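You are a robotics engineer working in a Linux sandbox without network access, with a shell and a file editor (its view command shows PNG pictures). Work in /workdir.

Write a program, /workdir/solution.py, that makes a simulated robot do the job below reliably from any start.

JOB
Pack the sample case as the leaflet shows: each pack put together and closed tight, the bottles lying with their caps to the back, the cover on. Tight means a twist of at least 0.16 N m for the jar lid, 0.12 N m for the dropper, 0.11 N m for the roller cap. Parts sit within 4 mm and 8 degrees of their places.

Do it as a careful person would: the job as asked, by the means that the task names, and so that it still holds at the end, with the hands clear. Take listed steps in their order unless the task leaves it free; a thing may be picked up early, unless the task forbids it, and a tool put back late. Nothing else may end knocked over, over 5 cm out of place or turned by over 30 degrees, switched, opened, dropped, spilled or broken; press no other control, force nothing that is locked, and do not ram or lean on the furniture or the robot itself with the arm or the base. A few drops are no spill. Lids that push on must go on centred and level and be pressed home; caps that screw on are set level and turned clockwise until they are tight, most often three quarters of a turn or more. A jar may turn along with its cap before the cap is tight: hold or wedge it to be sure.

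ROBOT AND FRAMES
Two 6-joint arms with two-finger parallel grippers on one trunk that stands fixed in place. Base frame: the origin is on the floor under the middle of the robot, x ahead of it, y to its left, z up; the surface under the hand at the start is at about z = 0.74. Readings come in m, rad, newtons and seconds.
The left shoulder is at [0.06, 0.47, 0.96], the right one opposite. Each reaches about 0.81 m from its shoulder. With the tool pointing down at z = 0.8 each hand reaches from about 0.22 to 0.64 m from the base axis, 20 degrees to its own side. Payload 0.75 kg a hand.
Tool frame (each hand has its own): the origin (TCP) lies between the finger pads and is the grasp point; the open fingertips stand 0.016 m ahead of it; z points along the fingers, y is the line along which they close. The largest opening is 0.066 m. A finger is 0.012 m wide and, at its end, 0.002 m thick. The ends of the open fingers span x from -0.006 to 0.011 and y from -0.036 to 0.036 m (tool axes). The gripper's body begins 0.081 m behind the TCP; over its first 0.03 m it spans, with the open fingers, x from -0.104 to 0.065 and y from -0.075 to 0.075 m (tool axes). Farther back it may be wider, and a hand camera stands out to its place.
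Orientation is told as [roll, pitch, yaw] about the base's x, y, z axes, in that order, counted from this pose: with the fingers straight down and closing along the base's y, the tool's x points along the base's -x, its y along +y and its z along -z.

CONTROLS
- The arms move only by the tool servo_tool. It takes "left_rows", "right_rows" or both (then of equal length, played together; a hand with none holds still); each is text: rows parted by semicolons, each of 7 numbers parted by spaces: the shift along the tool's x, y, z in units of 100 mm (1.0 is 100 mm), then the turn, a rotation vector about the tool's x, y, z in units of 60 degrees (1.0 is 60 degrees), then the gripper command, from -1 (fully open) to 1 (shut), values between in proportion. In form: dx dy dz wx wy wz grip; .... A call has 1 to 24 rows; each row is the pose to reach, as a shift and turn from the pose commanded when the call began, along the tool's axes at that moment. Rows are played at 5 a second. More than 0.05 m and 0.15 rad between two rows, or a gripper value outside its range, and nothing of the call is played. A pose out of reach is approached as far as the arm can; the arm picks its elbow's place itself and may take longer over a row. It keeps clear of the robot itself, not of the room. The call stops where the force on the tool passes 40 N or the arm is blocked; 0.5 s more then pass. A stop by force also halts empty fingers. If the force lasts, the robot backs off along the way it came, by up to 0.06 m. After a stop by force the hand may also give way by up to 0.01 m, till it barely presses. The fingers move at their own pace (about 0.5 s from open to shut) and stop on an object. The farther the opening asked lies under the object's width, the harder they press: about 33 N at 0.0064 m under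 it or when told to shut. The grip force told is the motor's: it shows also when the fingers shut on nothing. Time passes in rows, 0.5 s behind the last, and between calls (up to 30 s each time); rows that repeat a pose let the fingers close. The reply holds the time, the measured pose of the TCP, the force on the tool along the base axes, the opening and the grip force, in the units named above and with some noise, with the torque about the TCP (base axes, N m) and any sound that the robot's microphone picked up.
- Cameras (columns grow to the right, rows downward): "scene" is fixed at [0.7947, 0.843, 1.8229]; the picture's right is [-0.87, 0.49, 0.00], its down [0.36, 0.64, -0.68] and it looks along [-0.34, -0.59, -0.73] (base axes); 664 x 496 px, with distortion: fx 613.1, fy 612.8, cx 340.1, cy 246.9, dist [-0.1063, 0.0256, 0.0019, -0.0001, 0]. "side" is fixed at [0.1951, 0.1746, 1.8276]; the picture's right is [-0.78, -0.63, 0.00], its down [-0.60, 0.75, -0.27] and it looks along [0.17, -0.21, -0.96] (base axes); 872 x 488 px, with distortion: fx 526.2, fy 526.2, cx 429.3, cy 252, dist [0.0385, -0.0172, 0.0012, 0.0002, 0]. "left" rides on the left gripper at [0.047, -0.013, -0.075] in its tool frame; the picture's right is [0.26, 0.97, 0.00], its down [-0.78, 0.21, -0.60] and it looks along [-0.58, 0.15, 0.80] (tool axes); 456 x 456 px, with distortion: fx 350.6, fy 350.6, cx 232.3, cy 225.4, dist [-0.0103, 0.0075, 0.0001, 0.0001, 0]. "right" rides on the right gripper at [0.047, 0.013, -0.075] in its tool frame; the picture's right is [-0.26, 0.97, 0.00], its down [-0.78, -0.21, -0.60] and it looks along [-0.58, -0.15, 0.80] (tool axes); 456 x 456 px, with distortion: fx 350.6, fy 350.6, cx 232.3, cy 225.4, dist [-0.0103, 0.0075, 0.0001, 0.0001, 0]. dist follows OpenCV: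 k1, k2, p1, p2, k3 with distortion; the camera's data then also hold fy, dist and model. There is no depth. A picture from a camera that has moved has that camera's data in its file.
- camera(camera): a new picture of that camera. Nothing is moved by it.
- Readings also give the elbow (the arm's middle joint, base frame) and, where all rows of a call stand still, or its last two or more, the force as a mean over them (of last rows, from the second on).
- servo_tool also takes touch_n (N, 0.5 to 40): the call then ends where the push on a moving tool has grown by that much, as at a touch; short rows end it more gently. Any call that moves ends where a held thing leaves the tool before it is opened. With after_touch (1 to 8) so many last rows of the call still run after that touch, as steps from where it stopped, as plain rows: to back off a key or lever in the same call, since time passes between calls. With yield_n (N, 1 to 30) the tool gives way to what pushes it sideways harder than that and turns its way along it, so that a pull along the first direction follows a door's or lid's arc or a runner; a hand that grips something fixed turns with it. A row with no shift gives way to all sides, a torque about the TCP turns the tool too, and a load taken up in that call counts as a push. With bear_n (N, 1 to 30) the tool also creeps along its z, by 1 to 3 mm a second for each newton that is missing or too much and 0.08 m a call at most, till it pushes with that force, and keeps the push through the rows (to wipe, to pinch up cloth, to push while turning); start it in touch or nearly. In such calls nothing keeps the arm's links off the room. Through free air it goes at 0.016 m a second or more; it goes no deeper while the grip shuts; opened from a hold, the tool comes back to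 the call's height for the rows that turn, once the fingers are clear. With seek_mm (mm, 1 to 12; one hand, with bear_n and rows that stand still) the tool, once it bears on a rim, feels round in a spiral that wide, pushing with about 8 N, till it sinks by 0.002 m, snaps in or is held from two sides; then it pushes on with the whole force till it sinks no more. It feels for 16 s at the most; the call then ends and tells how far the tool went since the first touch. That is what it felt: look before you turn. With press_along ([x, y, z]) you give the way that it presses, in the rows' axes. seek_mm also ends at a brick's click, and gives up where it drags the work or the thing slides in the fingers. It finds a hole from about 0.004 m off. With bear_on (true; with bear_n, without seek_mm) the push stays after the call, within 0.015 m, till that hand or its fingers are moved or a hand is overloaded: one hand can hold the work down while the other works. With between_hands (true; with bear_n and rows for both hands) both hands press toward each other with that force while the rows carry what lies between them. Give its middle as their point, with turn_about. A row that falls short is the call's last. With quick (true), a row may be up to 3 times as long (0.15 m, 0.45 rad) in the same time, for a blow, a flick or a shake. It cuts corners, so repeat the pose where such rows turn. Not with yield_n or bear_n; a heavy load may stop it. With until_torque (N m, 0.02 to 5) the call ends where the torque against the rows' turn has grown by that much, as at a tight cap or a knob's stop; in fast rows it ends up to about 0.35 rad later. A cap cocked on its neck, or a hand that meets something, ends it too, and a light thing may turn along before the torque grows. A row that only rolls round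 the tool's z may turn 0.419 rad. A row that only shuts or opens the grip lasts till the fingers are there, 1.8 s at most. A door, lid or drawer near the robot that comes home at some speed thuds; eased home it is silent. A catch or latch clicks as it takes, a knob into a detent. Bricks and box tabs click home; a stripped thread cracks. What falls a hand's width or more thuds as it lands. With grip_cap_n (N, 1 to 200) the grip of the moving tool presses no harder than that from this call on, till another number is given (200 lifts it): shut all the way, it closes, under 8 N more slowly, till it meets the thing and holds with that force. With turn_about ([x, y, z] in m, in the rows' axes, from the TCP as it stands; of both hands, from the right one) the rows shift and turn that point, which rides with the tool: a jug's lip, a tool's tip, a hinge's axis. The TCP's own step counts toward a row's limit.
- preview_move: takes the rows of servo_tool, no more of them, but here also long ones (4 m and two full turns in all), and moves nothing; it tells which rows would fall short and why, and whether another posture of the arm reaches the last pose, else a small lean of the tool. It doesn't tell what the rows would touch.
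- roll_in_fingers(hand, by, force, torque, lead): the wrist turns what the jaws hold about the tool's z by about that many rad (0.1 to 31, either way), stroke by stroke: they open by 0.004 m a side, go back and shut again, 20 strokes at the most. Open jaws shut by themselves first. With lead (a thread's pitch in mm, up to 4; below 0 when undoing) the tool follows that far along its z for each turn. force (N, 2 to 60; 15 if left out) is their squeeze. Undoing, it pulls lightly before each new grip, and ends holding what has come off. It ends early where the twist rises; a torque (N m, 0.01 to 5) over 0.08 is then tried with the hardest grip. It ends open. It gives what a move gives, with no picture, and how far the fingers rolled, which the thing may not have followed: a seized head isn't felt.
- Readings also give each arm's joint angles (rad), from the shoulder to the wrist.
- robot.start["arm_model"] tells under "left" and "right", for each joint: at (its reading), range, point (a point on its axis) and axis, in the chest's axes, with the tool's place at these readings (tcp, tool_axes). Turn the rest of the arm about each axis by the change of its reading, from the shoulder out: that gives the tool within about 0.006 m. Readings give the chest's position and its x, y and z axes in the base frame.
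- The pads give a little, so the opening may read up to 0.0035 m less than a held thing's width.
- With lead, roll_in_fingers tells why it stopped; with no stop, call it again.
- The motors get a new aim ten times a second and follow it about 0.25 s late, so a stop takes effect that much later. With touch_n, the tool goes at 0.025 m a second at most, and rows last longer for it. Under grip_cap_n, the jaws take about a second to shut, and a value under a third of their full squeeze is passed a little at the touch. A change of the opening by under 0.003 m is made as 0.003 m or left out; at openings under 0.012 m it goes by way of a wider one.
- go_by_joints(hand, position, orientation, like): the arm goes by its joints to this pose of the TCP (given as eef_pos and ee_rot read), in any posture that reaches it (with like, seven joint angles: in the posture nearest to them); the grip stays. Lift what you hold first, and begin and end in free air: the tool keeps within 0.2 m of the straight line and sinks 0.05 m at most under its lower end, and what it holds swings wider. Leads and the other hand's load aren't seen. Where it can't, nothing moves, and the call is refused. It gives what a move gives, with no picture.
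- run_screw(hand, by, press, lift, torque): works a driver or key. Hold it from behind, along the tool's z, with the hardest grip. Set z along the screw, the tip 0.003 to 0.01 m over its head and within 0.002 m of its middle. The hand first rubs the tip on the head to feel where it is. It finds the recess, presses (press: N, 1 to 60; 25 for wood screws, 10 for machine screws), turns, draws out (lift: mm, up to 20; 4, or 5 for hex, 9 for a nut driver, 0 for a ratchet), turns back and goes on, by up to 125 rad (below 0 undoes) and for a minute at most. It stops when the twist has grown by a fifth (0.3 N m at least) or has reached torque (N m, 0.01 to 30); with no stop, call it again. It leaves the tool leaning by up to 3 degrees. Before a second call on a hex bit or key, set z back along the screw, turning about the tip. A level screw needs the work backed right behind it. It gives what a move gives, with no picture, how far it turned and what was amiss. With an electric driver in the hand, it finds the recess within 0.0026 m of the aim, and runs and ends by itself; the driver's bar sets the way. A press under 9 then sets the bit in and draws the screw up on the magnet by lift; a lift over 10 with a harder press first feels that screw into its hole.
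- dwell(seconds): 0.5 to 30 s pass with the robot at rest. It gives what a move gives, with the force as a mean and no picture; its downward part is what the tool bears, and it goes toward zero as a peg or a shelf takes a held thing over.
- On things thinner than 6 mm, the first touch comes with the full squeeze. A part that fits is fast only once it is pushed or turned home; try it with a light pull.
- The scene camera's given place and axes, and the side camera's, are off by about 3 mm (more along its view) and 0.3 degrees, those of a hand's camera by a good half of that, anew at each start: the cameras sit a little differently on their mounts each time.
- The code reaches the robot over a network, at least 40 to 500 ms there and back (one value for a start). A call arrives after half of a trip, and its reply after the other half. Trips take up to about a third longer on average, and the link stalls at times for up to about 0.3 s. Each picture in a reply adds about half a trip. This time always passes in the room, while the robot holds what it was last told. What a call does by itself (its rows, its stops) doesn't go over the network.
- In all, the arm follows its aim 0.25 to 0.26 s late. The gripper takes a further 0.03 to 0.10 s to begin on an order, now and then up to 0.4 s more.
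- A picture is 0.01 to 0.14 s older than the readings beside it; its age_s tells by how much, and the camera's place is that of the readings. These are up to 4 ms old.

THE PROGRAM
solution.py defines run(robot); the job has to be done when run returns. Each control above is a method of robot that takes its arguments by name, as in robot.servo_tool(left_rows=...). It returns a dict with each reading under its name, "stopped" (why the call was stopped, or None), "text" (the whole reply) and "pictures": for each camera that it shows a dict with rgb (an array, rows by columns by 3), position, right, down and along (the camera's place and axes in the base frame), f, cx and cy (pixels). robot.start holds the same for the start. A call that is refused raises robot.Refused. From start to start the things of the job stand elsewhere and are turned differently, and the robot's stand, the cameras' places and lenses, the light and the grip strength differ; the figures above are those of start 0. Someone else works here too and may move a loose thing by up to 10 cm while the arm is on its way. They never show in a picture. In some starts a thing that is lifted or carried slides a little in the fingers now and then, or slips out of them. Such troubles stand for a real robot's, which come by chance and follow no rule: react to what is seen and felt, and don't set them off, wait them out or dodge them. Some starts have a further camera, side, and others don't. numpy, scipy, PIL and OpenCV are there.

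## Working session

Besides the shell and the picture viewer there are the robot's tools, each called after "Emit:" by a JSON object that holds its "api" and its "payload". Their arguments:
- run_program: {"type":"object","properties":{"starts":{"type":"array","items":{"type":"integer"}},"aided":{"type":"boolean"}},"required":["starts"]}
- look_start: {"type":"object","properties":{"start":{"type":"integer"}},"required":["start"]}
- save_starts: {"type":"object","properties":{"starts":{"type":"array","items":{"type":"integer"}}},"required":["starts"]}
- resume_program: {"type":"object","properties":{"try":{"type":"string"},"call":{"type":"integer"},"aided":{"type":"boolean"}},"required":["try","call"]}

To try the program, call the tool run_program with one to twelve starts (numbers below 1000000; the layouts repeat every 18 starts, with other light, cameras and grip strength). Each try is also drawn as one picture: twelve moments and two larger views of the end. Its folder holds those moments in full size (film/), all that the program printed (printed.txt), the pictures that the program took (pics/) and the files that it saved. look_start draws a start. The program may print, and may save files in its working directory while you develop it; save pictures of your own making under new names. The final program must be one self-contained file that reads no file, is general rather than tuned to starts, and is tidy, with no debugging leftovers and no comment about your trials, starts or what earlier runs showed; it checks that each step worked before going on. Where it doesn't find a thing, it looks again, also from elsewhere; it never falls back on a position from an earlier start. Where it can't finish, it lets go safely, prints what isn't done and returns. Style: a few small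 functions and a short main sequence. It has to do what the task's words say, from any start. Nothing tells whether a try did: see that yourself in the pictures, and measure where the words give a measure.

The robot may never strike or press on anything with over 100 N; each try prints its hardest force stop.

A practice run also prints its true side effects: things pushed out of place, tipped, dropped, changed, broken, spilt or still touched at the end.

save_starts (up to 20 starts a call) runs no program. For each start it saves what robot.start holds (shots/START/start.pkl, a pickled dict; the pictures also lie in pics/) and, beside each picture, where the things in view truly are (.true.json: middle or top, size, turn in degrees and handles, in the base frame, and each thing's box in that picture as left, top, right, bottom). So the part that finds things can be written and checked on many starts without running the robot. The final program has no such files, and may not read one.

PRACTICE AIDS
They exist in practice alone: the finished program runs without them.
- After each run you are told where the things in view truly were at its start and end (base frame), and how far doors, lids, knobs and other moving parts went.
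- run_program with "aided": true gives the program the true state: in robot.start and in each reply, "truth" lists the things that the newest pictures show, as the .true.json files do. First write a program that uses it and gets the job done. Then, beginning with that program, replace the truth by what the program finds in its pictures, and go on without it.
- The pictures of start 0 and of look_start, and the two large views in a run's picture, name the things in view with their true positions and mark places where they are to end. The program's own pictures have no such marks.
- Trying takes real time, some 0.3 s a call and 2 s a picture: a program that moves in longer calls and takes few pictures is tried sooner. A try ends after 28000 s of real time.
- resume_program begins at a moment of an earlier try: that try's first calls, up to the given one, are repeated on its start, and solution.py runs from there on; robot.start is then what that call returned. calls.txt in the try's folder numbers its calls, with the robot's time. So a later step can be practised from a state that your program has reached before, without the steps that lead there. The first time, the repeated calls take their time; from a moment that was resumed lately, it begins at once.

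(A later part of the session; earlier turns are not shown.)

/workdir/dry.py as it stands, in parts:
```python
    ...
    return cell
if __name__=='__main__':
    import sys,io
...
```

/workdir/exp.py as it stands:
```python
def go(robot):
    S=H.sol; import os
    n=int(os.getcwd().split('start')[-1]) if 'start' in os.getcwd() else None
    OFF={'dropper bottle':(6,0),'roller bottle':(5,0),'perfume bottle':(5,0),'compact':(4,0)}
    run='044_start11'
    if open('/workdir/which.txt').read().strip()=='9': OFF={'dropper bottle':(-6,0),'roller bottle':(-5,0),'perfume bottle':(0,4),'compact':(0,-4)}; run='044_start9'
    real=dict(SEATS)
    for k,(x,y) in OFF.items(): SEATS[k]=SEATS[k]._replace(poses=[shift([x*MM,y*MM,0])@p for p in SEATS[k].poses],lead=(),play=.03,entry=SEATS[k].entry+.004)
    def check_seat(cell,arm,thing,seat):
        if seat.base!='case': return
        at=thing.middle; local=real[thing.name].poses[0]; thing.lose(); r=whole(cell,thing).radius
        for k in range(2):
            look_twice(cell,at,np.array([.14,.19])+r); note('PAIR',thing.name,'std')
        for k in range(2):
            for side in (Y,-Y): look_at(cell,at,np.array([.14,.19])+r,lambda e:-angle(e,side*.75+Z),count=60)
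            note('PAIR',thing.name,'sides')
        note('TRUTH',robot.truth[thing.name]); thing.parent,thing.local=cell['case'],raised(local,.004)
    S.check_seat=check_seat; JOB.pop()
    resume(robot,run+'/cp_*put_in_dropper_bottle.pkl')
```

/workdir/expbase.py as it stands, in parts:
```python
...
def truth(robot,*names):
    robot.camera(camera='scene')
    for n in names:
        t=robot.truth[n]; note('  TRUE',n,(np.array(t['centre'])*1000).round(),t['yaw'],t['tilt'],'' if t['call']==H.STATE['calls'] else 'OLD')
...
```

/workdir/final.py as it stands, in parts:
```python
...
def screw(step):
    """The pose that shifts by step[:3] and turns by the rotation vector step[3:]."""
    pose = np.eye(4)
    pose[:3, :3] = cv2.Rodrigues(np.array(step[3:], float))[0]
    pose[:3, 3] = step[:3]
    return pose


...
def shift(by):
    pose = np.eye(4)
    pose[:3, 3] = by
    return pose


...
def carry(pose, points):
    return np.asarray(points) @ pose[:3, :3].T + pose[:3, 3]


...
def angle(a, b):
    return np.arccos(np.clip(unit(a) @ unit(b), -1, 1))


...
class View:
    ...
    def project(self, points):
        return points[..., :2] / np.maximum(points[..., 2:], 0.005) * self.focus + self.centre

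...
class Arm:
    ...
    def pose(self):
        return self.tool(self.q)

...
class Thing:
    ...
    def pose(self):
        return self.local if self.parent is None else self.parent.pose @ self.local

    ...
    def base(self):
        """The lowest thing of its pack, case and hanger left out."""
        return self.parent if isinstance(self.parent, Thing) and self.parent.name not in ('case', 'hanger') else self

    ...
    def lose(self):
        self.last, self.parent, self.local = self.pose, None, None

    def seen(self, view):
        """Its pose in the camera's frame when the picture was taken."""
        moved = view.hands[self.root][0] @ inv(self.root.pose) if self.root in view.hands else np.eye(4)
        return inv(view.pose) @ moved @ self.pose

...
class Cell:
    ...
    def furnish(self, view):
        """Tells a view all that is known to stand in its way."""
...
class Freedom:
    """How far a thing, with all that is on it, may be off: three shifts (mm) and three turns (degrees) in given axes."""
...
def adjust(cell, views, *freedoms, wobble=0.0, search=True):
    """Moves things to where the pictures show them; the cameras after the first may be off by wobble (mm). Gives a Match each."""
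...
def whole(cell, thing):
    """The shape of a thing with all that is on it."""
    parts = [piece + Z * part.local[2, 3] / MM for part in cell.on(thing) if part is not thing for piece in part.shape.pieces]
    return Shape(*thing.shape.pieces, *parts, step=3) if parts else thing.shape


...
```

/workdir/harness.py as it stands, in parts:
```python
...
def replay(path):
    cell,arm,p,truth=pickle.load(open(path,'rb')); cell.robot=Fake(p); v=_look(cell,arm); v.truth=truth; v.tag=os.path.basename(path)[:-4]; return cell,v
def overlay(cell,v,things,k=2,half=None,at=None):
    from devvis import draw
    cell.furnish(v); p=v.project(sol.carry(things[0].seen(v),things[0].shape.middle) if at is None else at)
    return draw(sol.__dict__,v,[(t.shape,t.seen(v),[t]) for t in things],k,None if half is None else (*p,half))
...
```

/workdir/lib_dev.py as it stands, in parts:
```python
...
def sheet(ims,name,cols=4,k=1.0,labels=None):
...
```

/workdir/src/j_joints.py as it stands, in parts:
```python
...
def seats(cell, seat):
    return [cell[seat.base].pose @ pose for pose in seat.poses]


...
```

```bash
cd /workdir; cat src/e_things.py src/f_cell.py; cat off.py
```

```text
# ---------------------------------------------------------------- the things (mm; z runs from the foot up)

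BOARD_TOP, TABLE_TOP, FOAM_TOP = 0.75, 0.74, 26


def dome(radius, top):
    return [(radius * np.cos(a), top - radius + radius * np.sin(a)) for a in np.array([0, 30, 60, 85]) * DEG]


SHAPES = {
    'case': Shape(block(158, 254, 0, 6), np.vstack([block(144, 240, 6, 24.8), rectangle(141.6, 237.6, FOAM_TOP)]), step=4,
                  marks=[ring(27.2, FOAM_TOP, 34, 84), rectangle(48.5, 48.5, FOAM_TOP, -38, 84),
                         rectangle(108, 35.5, FOAM_TOP, 0, 18), rectangle(82.5, 22.8, FOAM_TOP, 0, -29),
                         rectangle(90, 42.4, FOAM_TOP, 0, -83)]),
    'board': Shape(block(320, 880, -10, 0), step=6),
    'leaflet': Shape(np.vstack([rectangle(2, 420, -2), rectangle(2, 420, 259, x=150)]), block(182, 418, -10, -7, x=99), step=8),
    'hanger': Shape(block(64, 60, 0, 3), block(44, 3, 3, 61.5, y=28), block(44, 3, 3, 61.5, y=-28),
                    block(48, 60, 61.5, 64.5), step=3),
    'jar': Shape(lathe((26.2, 0), (26.2, 22)), lathe((23.8, 22), (23.8, 32)), marks=[ring(21.6, 32), ring(21.7, 4.8)],
                 clear=True),
    'cup': Shape(lathe((20, 0), (20.4, 27)), lathe((24, 27), (24, 28)), marks=[ring(18.5, 28)]),
    'liner': Shape(lathe((15, 0), (17, 6.5)), lathe((23.6, 6.5), (23.6, 8))),
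    'lid': Shape(lathe((26.5, 0), (26.5, 17)), marks=[ring(24.3, 0)]),
    'dropper bottle': Shape(lathe((16.2, 0), (16.2, 52.5), (13.7, 58.2), (8.8, 61.8)), lathe((8.8, 61.8), (8.8, 76))),
    'dropper': Shape(lathe((2, -52), (3.5, -44), (3.5, 0)), lathe((11.5, 0), (11.5, 17)), lathe((6.7, 17), *dome(6.7, 42))),
    'roller bottle': Shape(lathe((8.8, 0), (9.9, 1.2), (9.9, 50.3), (8.2, 52)), lathe((7.4, 52), (7.4, 63))),
    'insert': Shape(lathe((5.2, 0), (5.4, 8)), lathe((7.5, 8), (7.5, 16)), lathe(*dome(4.5, 20)), step=1),
    'roller cap': Shape(lathe((10, 0), (10, 26.4)), marks=[ring(8.3, 0)]),
    'perfume bottle': Shape(block(23, 39.4, 0.2, 59.8), lathe((8.3, 59.8), (8.3, 71)), lathe((5.6, 71), (5.6, 82))),
    'perfume cap': Shape(lathe((11.3, 0), (11.3, 27)), marks=[ring(8.3, 0)]),
    'compact': Shape(block(45.2, 45.2, 0, 18), marks=[ring(10.9, 18), ring(13.1, 18)]),
    'cover': Shape(block(248, 152, 0, 56), lathe((11.7, 56), (11.7, 74.3)), clear=True, step=4),
}
HANGING = shift(Z * 64.5 * MM)
TABLE = Shape(block(900, 1300, -300, -10, x=285), block(3000, 200, -300, 1000, y=-750), step=500)
STAND = Shape(block(430, 1210, 760, 835, x=-30), *(np.vstack([ring(radius, z, 60, y, 12) for z in (835, top)])
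                                                   for y in (470, -470) for radius, top in ((110, 855), (80, 1020))), step=500)
UNKNOWN = Shape(block(900, 1400, -120, 0, x=640), step=500)


class Thing:
    """Something with a shape and a pose, which is given in the frame of its parent: a hand, a thing or the room."""

    def __init__(self, name, shape):
        self.name, self.shape = name, shape
        self.parent, self.local, self.last = None, None, None
        self.tight = False

    @property
    def known(self):
        return self.local is not None and (not isinstance(self.parent, Thing) or self.parent.known)

    @property
    def pose(self):
        return self.local if self.parent is None else self.parent.pose @ self.local

    @property
    def root(self):
        """The hand that carries it, or the lowest thing of its pack."""
        return self if self.parent is None else self.parent.root if isinstance(self.parent, Thing) else self.parent

    @property
    def base(self):
        """The lowest thing of its pack, case and hanger left out."""
        return self.parent if isinstance(self.parent, Thing) and self.parent.name not in ('case', 'hanger') else self

    def distance(self, points):
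        return self.shape.distance(carry(inv(self.pose), points))

    def put(self, pose, parent=None):
        self.parent, self.local = parent, pose if parent is None else inv(parent.pose) @ pose

    def lose(self):
        self.last, self.parent, self.local = self.pose, None, None

    def seen(self, view):
        """Its pose in the camera's frame when the picture was taken."""
        moved = view.hands[self.root][0] @ inv(self.root.pose) if self.root in view.hands else np.eye(4)
        return inv(view.pose) @ moved @ self.pose

    @property
    def middle(self):
        return carry(self.pose, self.shape.middle)

    def bears(self, other):
        return other is self or isinstance(other.parent, Thing) and self.bears(other.parent)


# ---------------------------------------------------------------- the work cell

class Cell:
    """Both arms, what is known of the things, and moves that keep clear of them."""

    def __init__(self, robot):
        self.robot = robot
        self.left, self.right = self.arms = Arm(self, 'left', 1), Arm(self, 'right', -1)
        self.things = {name: Thing(name, shape) for name, shape in SHAPES.items()}
        self.room, self.heard = [], ''
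        self.random = np.random.default_rng(0)

    def __getitem__(self, name):
        return self.things[name]

    def call(self, control, **arguments):
        try:
            reply = getattr(self.robot, control)(**arguments)
        except self.robot.Refused as refusal:
            raise Trouble(f'{control} was refused: {refusal}')
        if 'time_s' in reply:
            self.heard += ''.join(line for line in reply['text'].splitlines() if line.startswith('heard'))
            for arm in self.arms:
                arm.read(reply)
        return reply

    def other(self, arm):
        return self.right if arm is self.left else self.left

    def known(self):
        return [thing for thing in self.things.values() if thing.known]

    def loose(self):
        """The things that rest by themselves and that anybody may move."""
        return [thing for thing in self.known() if thing.parent is None and thing.name not in ('board', 'leaflet')]

    def held(self, arm):
        return next((thing for thing in self.known() if thing.parent is arm), None)

    def check_holds(self):
        """Raises Trouble if a hand no longer has its thing."""
        for arm, other in self.arms, self.arms[::-1]:
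            if (thing := self.held(arm)) and not arm.holding:
                thing.put(thing.pose, other) if other.holding and not self.held(other) else thing.lose()
                raise Trouble(f'the {thing.name} slipped out of the {arm.name} hand')

    def pack(self, root):
        """Everything that a hand carries, or a thing with all that is on it."""
        return [thing for thing in self.known() if thing.root is root]

    def on(self, thing):
        """A thing with all that is on it."""
        return [part for part in self.things.values() if thing.bears(part)]

    def look(self, arm=None):
        """A picture from a hand's camera, or else from the scene camera."""
        self.call('dwell', seconds=0.5)
        self.check_holds()
        name = arm.name if arm else 'scene'
        view = View(self.call('camera', camera=name)['pictures'][name])
        view.arm, view.hands = arm, {hand: (hand.pose, hand.opening) for hand in self.arms}
        if arm:
            view.q, view.rest = arm.q, inv(arm.shoulder @ links(arm.q)[2] @ CAMERA[arm.side]) @ view.told
            view.pose = arm.pose @ CAMERA[arm.side] @ view.rest @ screw(arm.errors[12:])
        self.furnish(view)
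        return view

    def furnish(self, view):
        """Tells a view all that is known to stand in its way."""
        view.blockers = [(thing, thing.shape, thing.seen(view), 0.5 * MM) for thing in self.known()
                         if not thing.shape.clear and thing.name != 'board']
        for hand, (pose, opening) in view.hands.items():
            tool, margin = (inv(hand.mount), 0.7 * MM) if hand is view.arm else (inv(view.pose) @ pose, 2 * MM)
            view.blockers += [((hand, k), shape, tool @ at, margin) for k, (shape, at) in enumerate(hand.pieces(opening))]
            view.blockers += [] if hand is view.arm else [(hand, PALM, tool, margin)]

    def load(self, arm):
        """Points (tool frame) on all that a hand carries."""
        back = inv(arm.pose)
        return np.vstack([np.zeros((0, 3))] + [carry(back @ thing.pose, thing.shape.skin) for thing in self.pack(arm)])

    def obstacles(self, arm, but=()):
        things = [(thing.shape, thing.pose) for thing in self.known() if thing.root is not arm and thing not in but]
        things += [(STAND, np.eye(4)), *self.room] + ([(TABLE, self['board'].pose)] if self['board'].known else [])
        return [(shape, carry(pose, shape.middle), inv(pose)) for shape, pose in things]

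    def clearance(self, arm, path, opening=None, load=None, but=(), obstacles=None):
        """How far the arm and its load stay from everything else on this path, up to 40 mm."""
        load = self.load(arm) if load is None else load
        balls = np.vstack([arm.balls(q, opening, load) for q in path])
        least = 40 * MM
        for shape, middle, back in self.obstacles(arm, but) if obstacles is None else obstacles:
            near = balls[norm(balls[:, :3] - middle, axis=1) < balls[:, 3] + shape.radius + least]
            least = np.min(shape.distance(carry(back, near[:, :3])) - near[:, 3], initial=least)
        other = self.other(arm)
        return least if other in but else min(least, between_balls(balls, other.balls(other.q)))

    def park(self, arm):
        if not self.pack(arm) and arm.goal is not arm.home:
            self.travel(arm, arm.home, alone=False)
            arm.goal = arm.home

    def rise(self, arm):
        """Lifts a hand and its load above whatever may stand on the table."""
        q, load = arm.goal, self.load(arm)
        while (arm.balls(q, None, load) @ [0, 0, 1, -1]).min() < BOARD_TOP + 0.085 and is_sound(q - 0.03 * np.eye(6)[1], 0):
            q = q - 0.03 * np.eye(6)[1]
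        if q is not arm.goal:
            self.travel(arm, q, alone=False)

    @contextmanager
    def wary(self, height):
        """Keeps the arms out of the room over the table up to this height, where there may be things not yet seen."""
        self.room.append((UNKNOWN, shift(Z * (BOARD_TOP + height))))
        try:
            yield
        finally:
            self.room.pop()

    def travel(self, arm, goal, margin=20 * MM, alone=True):
        """Takes the arm to these joint angles on a free way, which may begin and end close to things."""
        if alone:
            self.park(self.other(arm))
        start, load, obstacles = arm.goal, self.load(arm), self.obstacles(arm)
        ends = [(arm.tool(q)[:3, 3], self.clearance(arm, [q], load=load, obstacles=obstacles)) for q in (start, goal)]

        def free(a, b):
            shares = np.linspace(0, 1, int(abs((b - a) * [4, 4, 3, 2, 2, 1]).max() / 0.1) + 2)[1:]
            for share in sorted(shares, key=lambda s: round(s * len(shares)) % 4):
                q = a + share * (b - a)
                at = arm.tool(q)[:3, 3]
                needed = min(margin, *(room - 2 * MM + 0.15 * norm(at - end) for end, room in ends))
                if not is_sound(q, -0.04) or self.clearance(arm, [q], load=load, obstacles=obstacles) < needed:
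                    return False
            return True

        way = find_way(start, goal, free, self.random)
        while way:
            last = next(k for k in range(len(way) - 1, -1, -1) if k == 0 or free(arm.goal, way[k]))
            arm.swing(way[last])
            del way[:last + 1]


def between_balls(a, b):
    return (cdist(a[:, :3], b[:, :3]) - a[:, 3:] - b[:, 3]).min()


def find_way(start, goal, free, random):
    """Joint angles to pass from start to goal, each step free: straight, or by growing a tree from both ends."""
    trees, lift = ([[start]], [[goal]]), np.array([0, -1, 0, 0, 0, 0.0])
    if free(start, goal):
        return [goal]
    for count in range(400):
        own, far = trees[count % 2], trees[1 - count % 2]
        way = own[0] if count < 8 else own[random.integers(len(own))]
        step = lift * 0.1 * (1 + count // 2) if count < 8 else random.normal(0.2 * lift, 0.3) * random.uniform(0.3, 1.5)
        new = np.clip(way[-1] + step, LOWEST + 0.05, HIGHEST - 0.05)
        if not free(way[-1], new):
            continue
        own.append(way + [new])
        meeting = min(far, key=lambda other: norm(other[-1] - new) + other[-1][1])
        if free(new, meeting[-1]):
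            whole = own[-1] + meeting[::-1]
            return (whole[::-1] if count % 2 else whole)[1:]
    raise Trouble('found no free way')
import harness as H,pickle,time
from lib_dev import *
globals().update({k:v for k,v in H.sol.__dict__.items() if not k.startswith('__')})
def cp(path):
    cell,_=pickle.load(open('/workdir/runs/'+path,'rb'))
    for t in cell.things.values(): t.shape=SHAPES[t.name]
    return cell
def why(cell,a,T,opening,but=()):
    q=a.posture(T)
    if q is None: return 'no posture',posture(inv(a.shoulder)@T)
    b=a.balls(q,opening); out=[]
    for shape,m,back in cell.obstacles(a,but):
        d=shape.distance(carry(back,b[:,:3]))-b[:,3]
        if d.min()<.012: out.append((H.KEY[id(shape)],round(d.min()*1000,1),int(d.argmin())))
    return q.round(2),round(ease(q),2),out
```

```bash
cd /workdir; cat > tseat.py <<'EOF'
from off import *
import glob,re,os,copy
def samples():
    out=[]
    for r in ['044_start3','044_start5','044_start9','044_start11','045_start11','046_start9']:
        looks=sorted(int(os.path.basename(p)[:-4]) for p in glob.glob(f'runs/{r}/looks/*.pkl'))
        for l in open(f'runs/{r}/log.txt'):
            m=re.match(r'\[(\d+) .*?\] (seated\?|PAIR) ([a-z ]+?) (std|sides|[-\d.]+ [-\d.]+)$',l.strip())
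            if m and m[3] in('dropper bottle','roller bottle','perfume bottle','compact','jar','cover'):
                c=int(m[1]); ls=[k for k in looks if k<=c][-2:]
                out.append((r,m[3],m[4] if m[2]=='PAIR' else 'std',ls,m[4]))
    return out
def load(r,ls):
    got=[H.replay(f'runs/{r}/looks/{k:04d}.pkl') for k in ls]
    cell=got[-1][0]; views=[v for _,v in got]
    for c,v in got:
        v.hands={cell.arms[c.arms.index(a)]:x for a,x in v.hands.items()}; v.arm=cell.arms[c.arms.index(v.arm)]
    for t in cell.things.values(): t.shape=SHAPES[t.name]
    return cell,views
def true_state(v,name):
    t=v.truth[name]; return t['centre'][2],t['tilt']
if __name__=='__main__':
    for s in samples():
        cell,views=load(s[0],s[3]); print(s,true_state(views[-1],s[1]),[ (round(angle(v.pose[:3,3]-seats(cell,SEATS[s[1]])[0][:3,3],Z)/DEG)) for v in views])
EOF
python3 tseat.py
```

```text
('044_start3', 'jar', 'std', [281, 284], '7.562 2.157') (0.778, 0) [12, 33]
('044_start3', 'jar', 'std', [520, 524], '10.631 1.42') (0.778, 0) [19, 25]
('044_start3', 'dropper bottle', 'std', [722, 725], '4.56 3.734') (0.778, 90) [7, 44]
('044_start3', 'roller bottle', 'std', [973, 976], '4.062 9.345') (0.777, 90) [14, 52]
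('044_start3', 'roller bottle', 'std', [1024, 1028], '5.087 5.129') (0.777, 90) [13, 45]
('044_start5', 'jar', 'std', [301, 304], '10.755 0.875') (0.778, 0) [18, 29]
('044_start5', 'jar', 'std', [556, 559], '11.109 0.86') (0.778, 0) [19, 38]
('044_start5', 'dropper bottle', 'std', [756, 761], '6.496 1.985') (0.778, 90) [10, 48]
('044_start5', 'roller bottle', 'std', [1036, 1040], '4.127 1.296') (0.777, 90) [23, 44]
('044_start5', 'perfume bottle', 'std', [1175, 1182], '7.504 0.78') (0.776, 90) [2, 51]
('044_start5', 'compact', 'std', [1255, 1258], '12.369 0.503') (0.776, 0) [12, 42]
('044_start5', 'cover', 'std', [1314, 1317], '9.497 0.516') (0.793, 0) [22, 42]
('044_start9', 'jar', 'std', [315, 319], '8.79 1.39') (0.778, 0) [21, 46]
('044_start9', 'jar', 'std', [532, 535], '9.13 0.957') (0.778, 0) [10, 37]
('044_start9', 'dropper bottle', 'std', [712, 715], '5.598 3.875') (0.778, 90) [24, 21]
('044_start9', 'roller bottle', 'std', [984, 988], '4.961 5.735') (0.777, 90) [23, 38]
('044_start11', 'jar', 'std', [299, 302], '10.119 1.171') (0.778, 0) [15, 38]
('044_start11', 'jar', 'std', [512, 515], '9.419 1.505') (0.778, 0) [1, 43]
('044_start11', 'dropper bottle', 'std', [697, 700], '5.38 4.114') (0.779, 90) [14, 47]
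('044_start11', 'roller bottle', 'std', [973, 977], '3.55 -0.414') (0.777, 90) [30, 26]
('044_start11', 'perfume bottle', 'std', [1110, 1113], '8.202 0.162') (0.776, 90) [5, 43]
('044_start11', 'compact', 'std', [1181, 1184], '9.424 2.181') (0.776, 0) [8, 33]
('044_start11', 'cover', 'std', [1240, 1243], '8.683 0.218') (0.793, 0) [18, 52]
('045_start11', 'dropper bottle', 'std', [698, 701], 'std') (0.779, 89) [14, 45]
('045_start11', 'dropper bottle', 'std', [704, 707], 'std') (0.779, 89) [11, 50]
('045_start11', 'dropper bottle', 'sides', [710, 713], 'sides') (0.779, 89) [40, 15]
('045_start11', 'dropper bottle', 'sides', [716, 719], 'sides') (0.779, 89) [38, 19]
('045_start11', 'roller bottle', 'std', [975, 979], 'std') (0.781, 83) [8, 43]
('045_start11', 'roller bottle', 'std', [982, 985], 'std') (0.781, 83) [28, 18]
('045_start11', 'roller bottle', 'sides', [988, 991], 'sides') (0.781, 83) [8, 32]
('045_start11', 'roller bottle', 'sides', [994, 997], 'sides') (0.781, 83) [13, 35]
('045_start11', 'perfume bottle', 'std', [1120, 1123], 'std') (0.782, 82) [4, 45]
('045_start11', 'perfume bottle', 'std', [1126, 1129], 'std') (0.782, 82) [18, 45]
('045_start11', 'perfume bottle', 'sides', [1133, 1136], 'sides') (0.782, 82) [27, 40]
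('045_start11', 'perfume bottle', 'sides', [1140, 1144], 'sides') (0.782, 82) [36, 33]
('045_start11', 'compact', 'std', [1215, 1218], 'std') (0.781, 13) [22, 31]
('045_start11', 'compact', 'std', [1221, 1226], 'std') (0.781, 13) [12, 31]
('045_start11', 'compact', 'sides', [1229, 1233], 'sides') (0.781, 13) [38, 39]
('045_start11', 'compact', 'sides', [1237, 1240], 'sides') (0.781, 13) [31, 28]
('046_start9', 'dropper bottle', 'std', [713, 716], 'std') (0.784, 104) [23, 24]
('046_start9', 'dropper bottle', 'std', [719, 723], 'std') (0.784, 104) [9, 52]
('046_start9', 'dropper bottle', 'sides', [726, 730], 'sides') (0.784, 104) [40, 23]
('046_start9', 'dropper bottle', 'sides', [733, 736], 'sides') (0.784, 104) [41, 14]
('046_start9', 'roller bottle', 'std', [998, 1001], 'std') (0.777, 90) [21, 27]
('046_start9', 'roller bottle', 'std', [1004, 1008], 'std') (0.777, 90) [13, 45]
('046_start9', 'roller bottle', 'sides', [1012, 1016], 'sides') (0.777, 90) [27, 33]
('046_start9', 'roller bottle', 'sides', [1019, 1023], 'sides') (0.777, 90) [16, 35]
('046_start9', 'perfume bottle', 'std', [1153, 1157], 'std') (0.782, 90) [17, 39]
('046_start9', 'perfume bottle', 'std', [1160, 1163], 'std') (0.782, 90) [14, 37]
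('046_start9', 'perfume bottle', 'sides', [1166, 1170], 'sides') (0.782, 90) [22, 36]
('046_start9', 'perfume bottle', 'sides', [1173, 1176], 'sides') (0.782, 90) [22, 30]
('046_start9', 'compact', 'std', [1219, 1222], 'std') (0.78, 12) [23, 24]
('046_start9', 'compact', 'std', [1225, 1228], 'std') (0.78, 12) [15, 42]
('046_start9', 'compact', 'sides', [1231, 1234], 'sides') (0.78, 12) [35, 22]
('046_start9', 'compact', 'sides', [1238, 1243], 'sides') (0.78, 12) [33, 40]
```

```bash
cd /workdir; cat > tseat2.py <<'EOF'
from tseat import *
H.STATE['quiet']=1
def align(cell,view,base):
    local=base.local
    m,=adjust(cell,[view],Freedom(cell,base,[3,3,0.5],[0.3,0.3,0.6],shift(base.middle)))
    view.pose=local@inv(base.local)@view.pose; base.local=local
    cell.furnish(view)
    return m
def weigh2(cell,thing,pose,views,shifts,turns,search,wobble):
    thing.put(pose)
    m,=adjust(cell,views,Freedom(cell,thing,shifts,turns,shift(thing.middle)),wobble=wobble,search=search)
    p=thing.pose; thing.parent=thing.local=None
    for v in views: cell.furnish(v)
    return m,p
if __name__=='__main__':
  ims=[];labs=[]
  for s in samples():
    if s[1] in('jar','cover'): continue
    cell,views=load(s[0],s[3]); thing=cell[s[1]]; seat=SEATS[s[1]]; case=cell['case']
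    if thing.known: thing.lose()
    real=seats(cell,seat)[0]
    if s[0][:3]!='044':
        pass
    shape=whole(cell,thing)
    al=[align(cell,v,case) for v in views]
    pose=seats(cell,seat)[0]; middle=carry(pose,shape.middle)
    perches=[(0,0*Z),(6,0*Z)]+[(5,axis*5*MM/shape.radius) for axis in (X,-X,Y,-Y)]
    res=[]
    for up,by in perches:
        m,p=weigh2(cell,thing,screw([*middle+Z*up*MM,*by])@shift(-middle)@pose,views,[2,2,1.3],[3,3,3],True,0)
        res.append((round(m.evidence,1),round(m.share,2),round((carry(p,shape.corners)-carry(pose,shape.corners))[:,2].max()*1000,1),p))
    best=max(res,key=lambda r:r[0])
    print(s[0][:3]+s[0][9:],s[1][:4],s[2],true_state(views[-1],s[1]),[round(a.share,2) for a in al],'BEST',best[:3],'seat',res[0][:3],[r[2] for r in res])
EOF
python3 tseat2.py | sed 's/np.float64//g'
```

```text
Still running in the background as job /tmp/bash_jobs.1000/91c97a9356ad (pid 11295).
```

```bash
cat /tmp/bash_jobs.1000/91c97a9356ad/stdout; ps aux | grep tseat2 | head -3
```

```text
agent    11317  0.0  0.0   4320  2652 ?        S    10:04   0:00 grep tseat2
```

```bash
cd /workdir; kill -- -$(cat /tmp/bash_jobs.1000/91c97a9356ad/pid); sed -i 's/\[3,3,3\],True,0)/[3,3,3],False,0)/' tseat2.py; time timeout 500 python3 -u tseat2.py | sed 's/np.float64//g'
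```

```text
0443 drop std (0.778, 90) [(0.73), (0.71)] BEST ((3.5), (0.32), (3.3)) seat ((3.4), (0.3), (3.0)) [(3.0), (4.6), (3.3), (3.7), (3.6), (6.3)]
0443 roll std (0.777, 90) [(0.52), (0.56)] BEST ((3.5), (0.33), (8.8)) seat ((2.5), (0.29), (0.4)) [(0.4), (8.8), (10.0), (10.0), (10.6), (11.0)]
0443 roll std (0.777, 90) [(0.5), (0.62)] BEST ((4.8), (0.44), (6.1)) seat ((4.0), (0.43), (0.9)) [(0.9), (7.2), (5.9), (6.3), (6.1), (7.8)]
0445 drop std (0.778, 90) [(0.66), (0.62)] BEST ((6.1), (0.49), (1.1)) seat ((6.1), (0.49), (1.1)) [(1.1), (8.3), (3.1), (3.0), (8.5), (5.2)]
0445 roll std (0.777, 90) [(0.56), (0.61)] BEST ((4.3), (0.43), (3.7)) seat ((3.3), (0.38), (0.7)) [(0.7), (8.5), (3.5), (3.7), (3.2), (9.2)]
0445 perf std (0.776, 90) [(0.4), (0.51)] BEST ((7.3), (0.55), (0.2)) seat ((7.3), (0.55), (0.2)) [(0.2), (5.3), (2.5), (3.0), (5.4), (5.1)]
0445 comp std (0.776, 0) [(0.48), (0.49)] BEST ((11.7), (0.73), (0.9)) seat ((11.7), (0.73), (0.9)) [(0.9), (5.8), (7.4), (6.3), (6.7), (4.7)]
0449 drop std (0.778, 90) [(0.7), (0.55)] BEST ((5.6), (0.46), (0.8)) seat ((5.6), (0.46), (0.8)) [(0.8), (1.1), (2.6), (2.3), (7.7), (4.6)]
0449 roll std (0.777, 90) [(0.35), (0.31)] BEST ((4.7), (0.46), (5.3)) seat ((4.0), (0.43), (0.4)) [(0.4), (7.1), (5.3), (5.4), (7.1), (11.0)]
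04411 drop std (0.779, 90) [(0.78), (0.71)] BEST ((5.0), (0.41), (2.2)) seat ((4.8), (0.4), (1.0)) [(1.0), (2.4), (2.7), (2.2), (2.1), (4.9)]
04411 roll std (0.777, 90) [(0.33), (0.51)] BEST ((3.5), (0.39), (-0.5)) seat ((3.5), (0.39), (-0.5)) [(-0.5), (3.7), (5.4), (5.5), (4.9), (3.7)]
04411 perf std (0.776, 90) [(0.26), (0.48)] BEST ((5.4), (0.43), (1.0)) seat ((5.4), (0.43), (1.0)) [(1.0), (9.4), (9.7), (10.0), (10.2), (4.6)]
04411 comp std (0.776, 0) [(0.67), (0.59)] BEST ((9.0), (0.57), (2.6)) seat ((9.0), (0.57), (2.6)) [(2.6), (4.0), (5.5), (6.0), (4.5), (4.2)]
04511 drop std (0.779, 89) [(0.82), (0.7)] BEST ((4.7), (0.4), (2.4)) seat ((4.7), (0.4), (2.4)) [(2.4), (7.6), (6.9), (6.8), (6.2), (10.3)]
04511 drop std (0.779, 89) [(0.72), (0.63)] BEST ((4.7), (0.39), (7.6)) seat ((4.0), (0.35), (2.6)) [(2.6), (8.9), (9.9), (9.7), (12.1), (7.6)]
04511 drop sides (0.779, 89) [(0.63), (0.67)] BEST ((4.0), (0.36), (7.7)) seat ((3.0), (0.29), (2.6)) [(2.6), (10.5), (6.9), (7.2), (11.4), (7.7)]
04511 drop sides (0.779, 89) [(0.64), (0.72)] BEST ((4.9), (0.42), (5.4)) seat ((4.8), (0.42), (2.4)) [(2.4), (5.1), (5.4), (5.5), (9.5), (6.0)]
04511 roll std (0.781, 83) [(0.52), (0.46)] BEST ((1.8), (0.23), (3.6)) seat ((1.8), (0.23), (3.6)) [(3.6), (8.1), (7.6), (7.4), (12.4), (12.9)]
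04511 roll std (0.781, 83) [(0.51), (0.47)] BEST ((2.1), (0.26), (3.6)) seat ((2.1), (0.26), (3.6)) [(3.6), (7.8), (7.2), (7.5), (10.2), (6.3)]
04511 roll sides (0.781, 83) [(0.53), (0.46)] BEST ((1.0), (0.17), (9.9)) seat ((0.5), (0.14), (1.0)) [(1.0), (8.7), (10.1), (9.7), (10.9), (9.9)]
04511 roll sides (0.781, 83) [(0.41), (0.4)] BEST ((2.0), (0.24), (4.4)) seat ((0.5), (0.14), (2.3)) [(2.3), (4.4), (6.0), (6.2), (7.0), (10.5)]
04511 perf std (0.782, 82) [(0.42), (0.51)] BEST ((2.2), (0.23), (9.2)) seat ((0.4), (0.13), (1.1)) [(1.1), (6.9), (7.2), (6.8), (9.2), (10.2)]
04511 perf std (0.782, 82) [(0.39), (0.46)] BEST ((7.3), (0.52), (12.4)) seat ((2.8), (0.27), (2.1)) [(2.1), (12.0), (10.8), (10.9), (8.5), (12.4)]
04511 perf sides (0.782, 82) [(0.4), (0.47)] BEST ((8.9), (0.6), (11.9)) seat ((1.9), (0.22), (4.2)) [(4.2), (9.7), (9.3), (9.4), (7.7), (11.9)]
04511 perf sides (0.782, 82) [(0.36), (0.43)] BEST ((7.3), (0.51), (11.7)) seat ((1.5), (0.19), (3.6)) [(3.6), (7.8), (5.5), (8.0), (5.9), (11.7)]
04511 comp std (0.781, 13) [(0.37), (0.52)] BEST ((6.0), (0.41), (8.9)) seat ((3.7), (0.3), (5.2)) [(5.2), (6.8), (10.1), (8.5), (6.9), (8.9)]
04511 comp std (0.781, 13) [(0.49), (0.33)] BEST ((4.8), (0.35), (7.2)) seat ((0.2), (0.11), (1.0)) [(1.0), (6.0), (7.2), (9.3), (7.2), (8.8)]
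04511 comp sides (0.781, 13) [(0.46), (0.47)] BEST ((1.7), (0.19), (7.7)) seat ((0.5), (0.13), (2.8)) [(2.8), (7.7), (8.6), (8.8), (8.1), (9.8)]
04511 comp sides (0.781, 13) [(0.41), (0.43)] BEST ((4.4), (0.33), (9.0)) seat ((2.1), (0.21), (3.4)) [(3.4), (6.9), (9.0), (7.6), (9.0), (9.5)]
0469 drop std (0.784, 104) [(0.67), (0.63)] BEST ((1.0), (0.17), (1.8)) seat ((1.0), (0.17), (1.8)) [(1.8), (7.3), (8.3), (8.5), (11.5), (10.2)]
0469 drop std (0.784, 104) [(0.68), (0.58)] BEST ((1.9), (0.22), (2.4)) seat ((1.9), (0.22), (2.4)) [(2.4), (8.3), (9.4), (9.4), (11.5), (10.8)]
0469 drop sides (0.784, 104) [(0.61), (0.58)] BEST ((2.6), (0.26), (7.6)) seat ((1.6), (0.21), (2.8)) [(2.8), (7.3), (7.6), (7.7), (8.7), (8.8)]
0469 drop sides (0.784, 104) [(0.68), (0.62)] BEST ((3.3), (0.3), (6.6)) seat ((1.8), (0.21), (1.8)) [(1.8), (6.6), (6.3), (6.2), (8.0), (6.3)]
0469 roll std (0.777, 90) [(0.38), (0.45)] BEST ((3.7), (0.37), (5.2)) seat ((3.2), (0.34), (1.6)) [(1.6), (4.3), (5.2), (5.2), (6.3), (7.2)]
0469 roll std (0.777, 90) [(0.46), (0.45)] BEST ((3.0), (0.35), (0.2)) seat ((3.0), (0.35), (0.2)) [(0.2), (9.6), (2.0), (1.6), (10.4), (10.0)]
0469 roll sides (0.777, 90) [(0.33), (0.46)] BEST ((4.1), (0.42), (1.6)) seat ((4.1), (0.42), (1.6)) [(1.6), (4.5), (3.4), (3.4), (6.2), (3.8)]
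0469 roll sides (0.777, 90) [(0.39), (0.4)] BEST ((3.1), (0.36), (4.5)) seat ((2.0), (0.26), (1.5)) [(1.5), (7.9), (5.2), (4.5), (8.4), (6.2)]
0469 perf std (0.782, 90) [(0.45), (0.33)] BEST ((8.0), (0.57), (11.5)) seat ((3.3), (0.29), (6.1)) [(6.1), (8.6), (11.5), (6.2), (9.5), (7.4)]
0469 perf std (0.782, 90) [(0.41), (0.11)] BEST ((6.2), (0.44), (13.4)) seat ((1.8), (0.21), (3.3)) [(3.3), (8.2), (13.4), (8.8), (10.0), (8.8)]
0469 perf sides (0.782, 90) [(0.26), (0.36)] BEST ((3.6), (0.31), (12.5)) seat ((2.2), (0.23), (2.6)) [(2.6), (8.8), (12.5), (9.0), (7.4), (11.9)]
0469 perf sides (0.782, 90) [(0.29), (0.21)] BEST ((3.3), (0.28), (10.3)) seat ((3.1), (0.28), (2.2)) [(2.2), (7.5), (10.3), (9.2), (8.3), (8.6)]
0469 comp std (0.78, 12) [(0.34), (0.29)] BEST ((7.7), (0.49), (8.5)) seat ((4.9), (0.36), (1.6)) [(1.6), (9.4), (7.4), (8.5), (9.5), (10.7)]
0469 comp std (0.78, 12) [(0.46), (0.37)] BEST ((13.3), (0.77), (9.9)) seat ((3.8), (0.3), (3.1)) [(3.1), (9.2), (7.1), (9.9), (10.3), (9.4)]
0469 comp sides (0.78, 12) [(0.26), (0.4)] BEST ((12.0), (0.71), (11.2)) seat ((4.8), (0.36), (2.2)) [(2.2), (9.4), (7.5), (11.2), (11.5), (11.2)]
0469 comp sides (0.78, 12) [(0.26), (0.47)] BEST ((10.4), (0.66), (10.4)) seat ((1.4), (0.17), (2.1)) [(2.1), (10.2), (4.8), (10.4), (10.8), (10.6)]
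real	0m24.369s
user	0m24.179s
sys	0m0.135s
```

```bash
cd /workdir; cat > tseat3.py <<'EOF'
from tseat2 import *
S=samples()
pick=[s for s in S if s[1]=='roller bottle' and s[2]=='std' and s[0] in('044_start3','044_start9','045_start11')][:2]+[s for s in S if s[1]=='roller bottle' and s[0]=='045_start11'][:1]
ims=[];labs=[]
for s in pick:
    cell,views=load(s[0],s[3]); thing=cell[s[1]]; seat=SEATS[s[1]]; case=cell['case']
    if thing.known: thing.lose()
    for v in views: align(cell,v,case)
    thing.put(seats(cell,seat)[0],case)
    for v in views:
        p=v.project(carry(thing.seen(v),whole(cell,thing).middle)).astype(int)
        raw=cv2.getRectSubPix(v.rgb,(200,200),tuple(map(float,p))); ims.append(cv2.resize(raw,None,fx=2,fy=2,interpolation=cv2.INTER_CUBIC)); labs.append(s[0])
        ims.append(H.overlay(cell,v,cell.on(thing),2,100,at=carry(thing.seen(v),whole(cell,thing).middle))); labs.append('')
sheet(ims,'a',4,1,labs)
EOF
python3 tseat3.py
```

```text
(no output)
```

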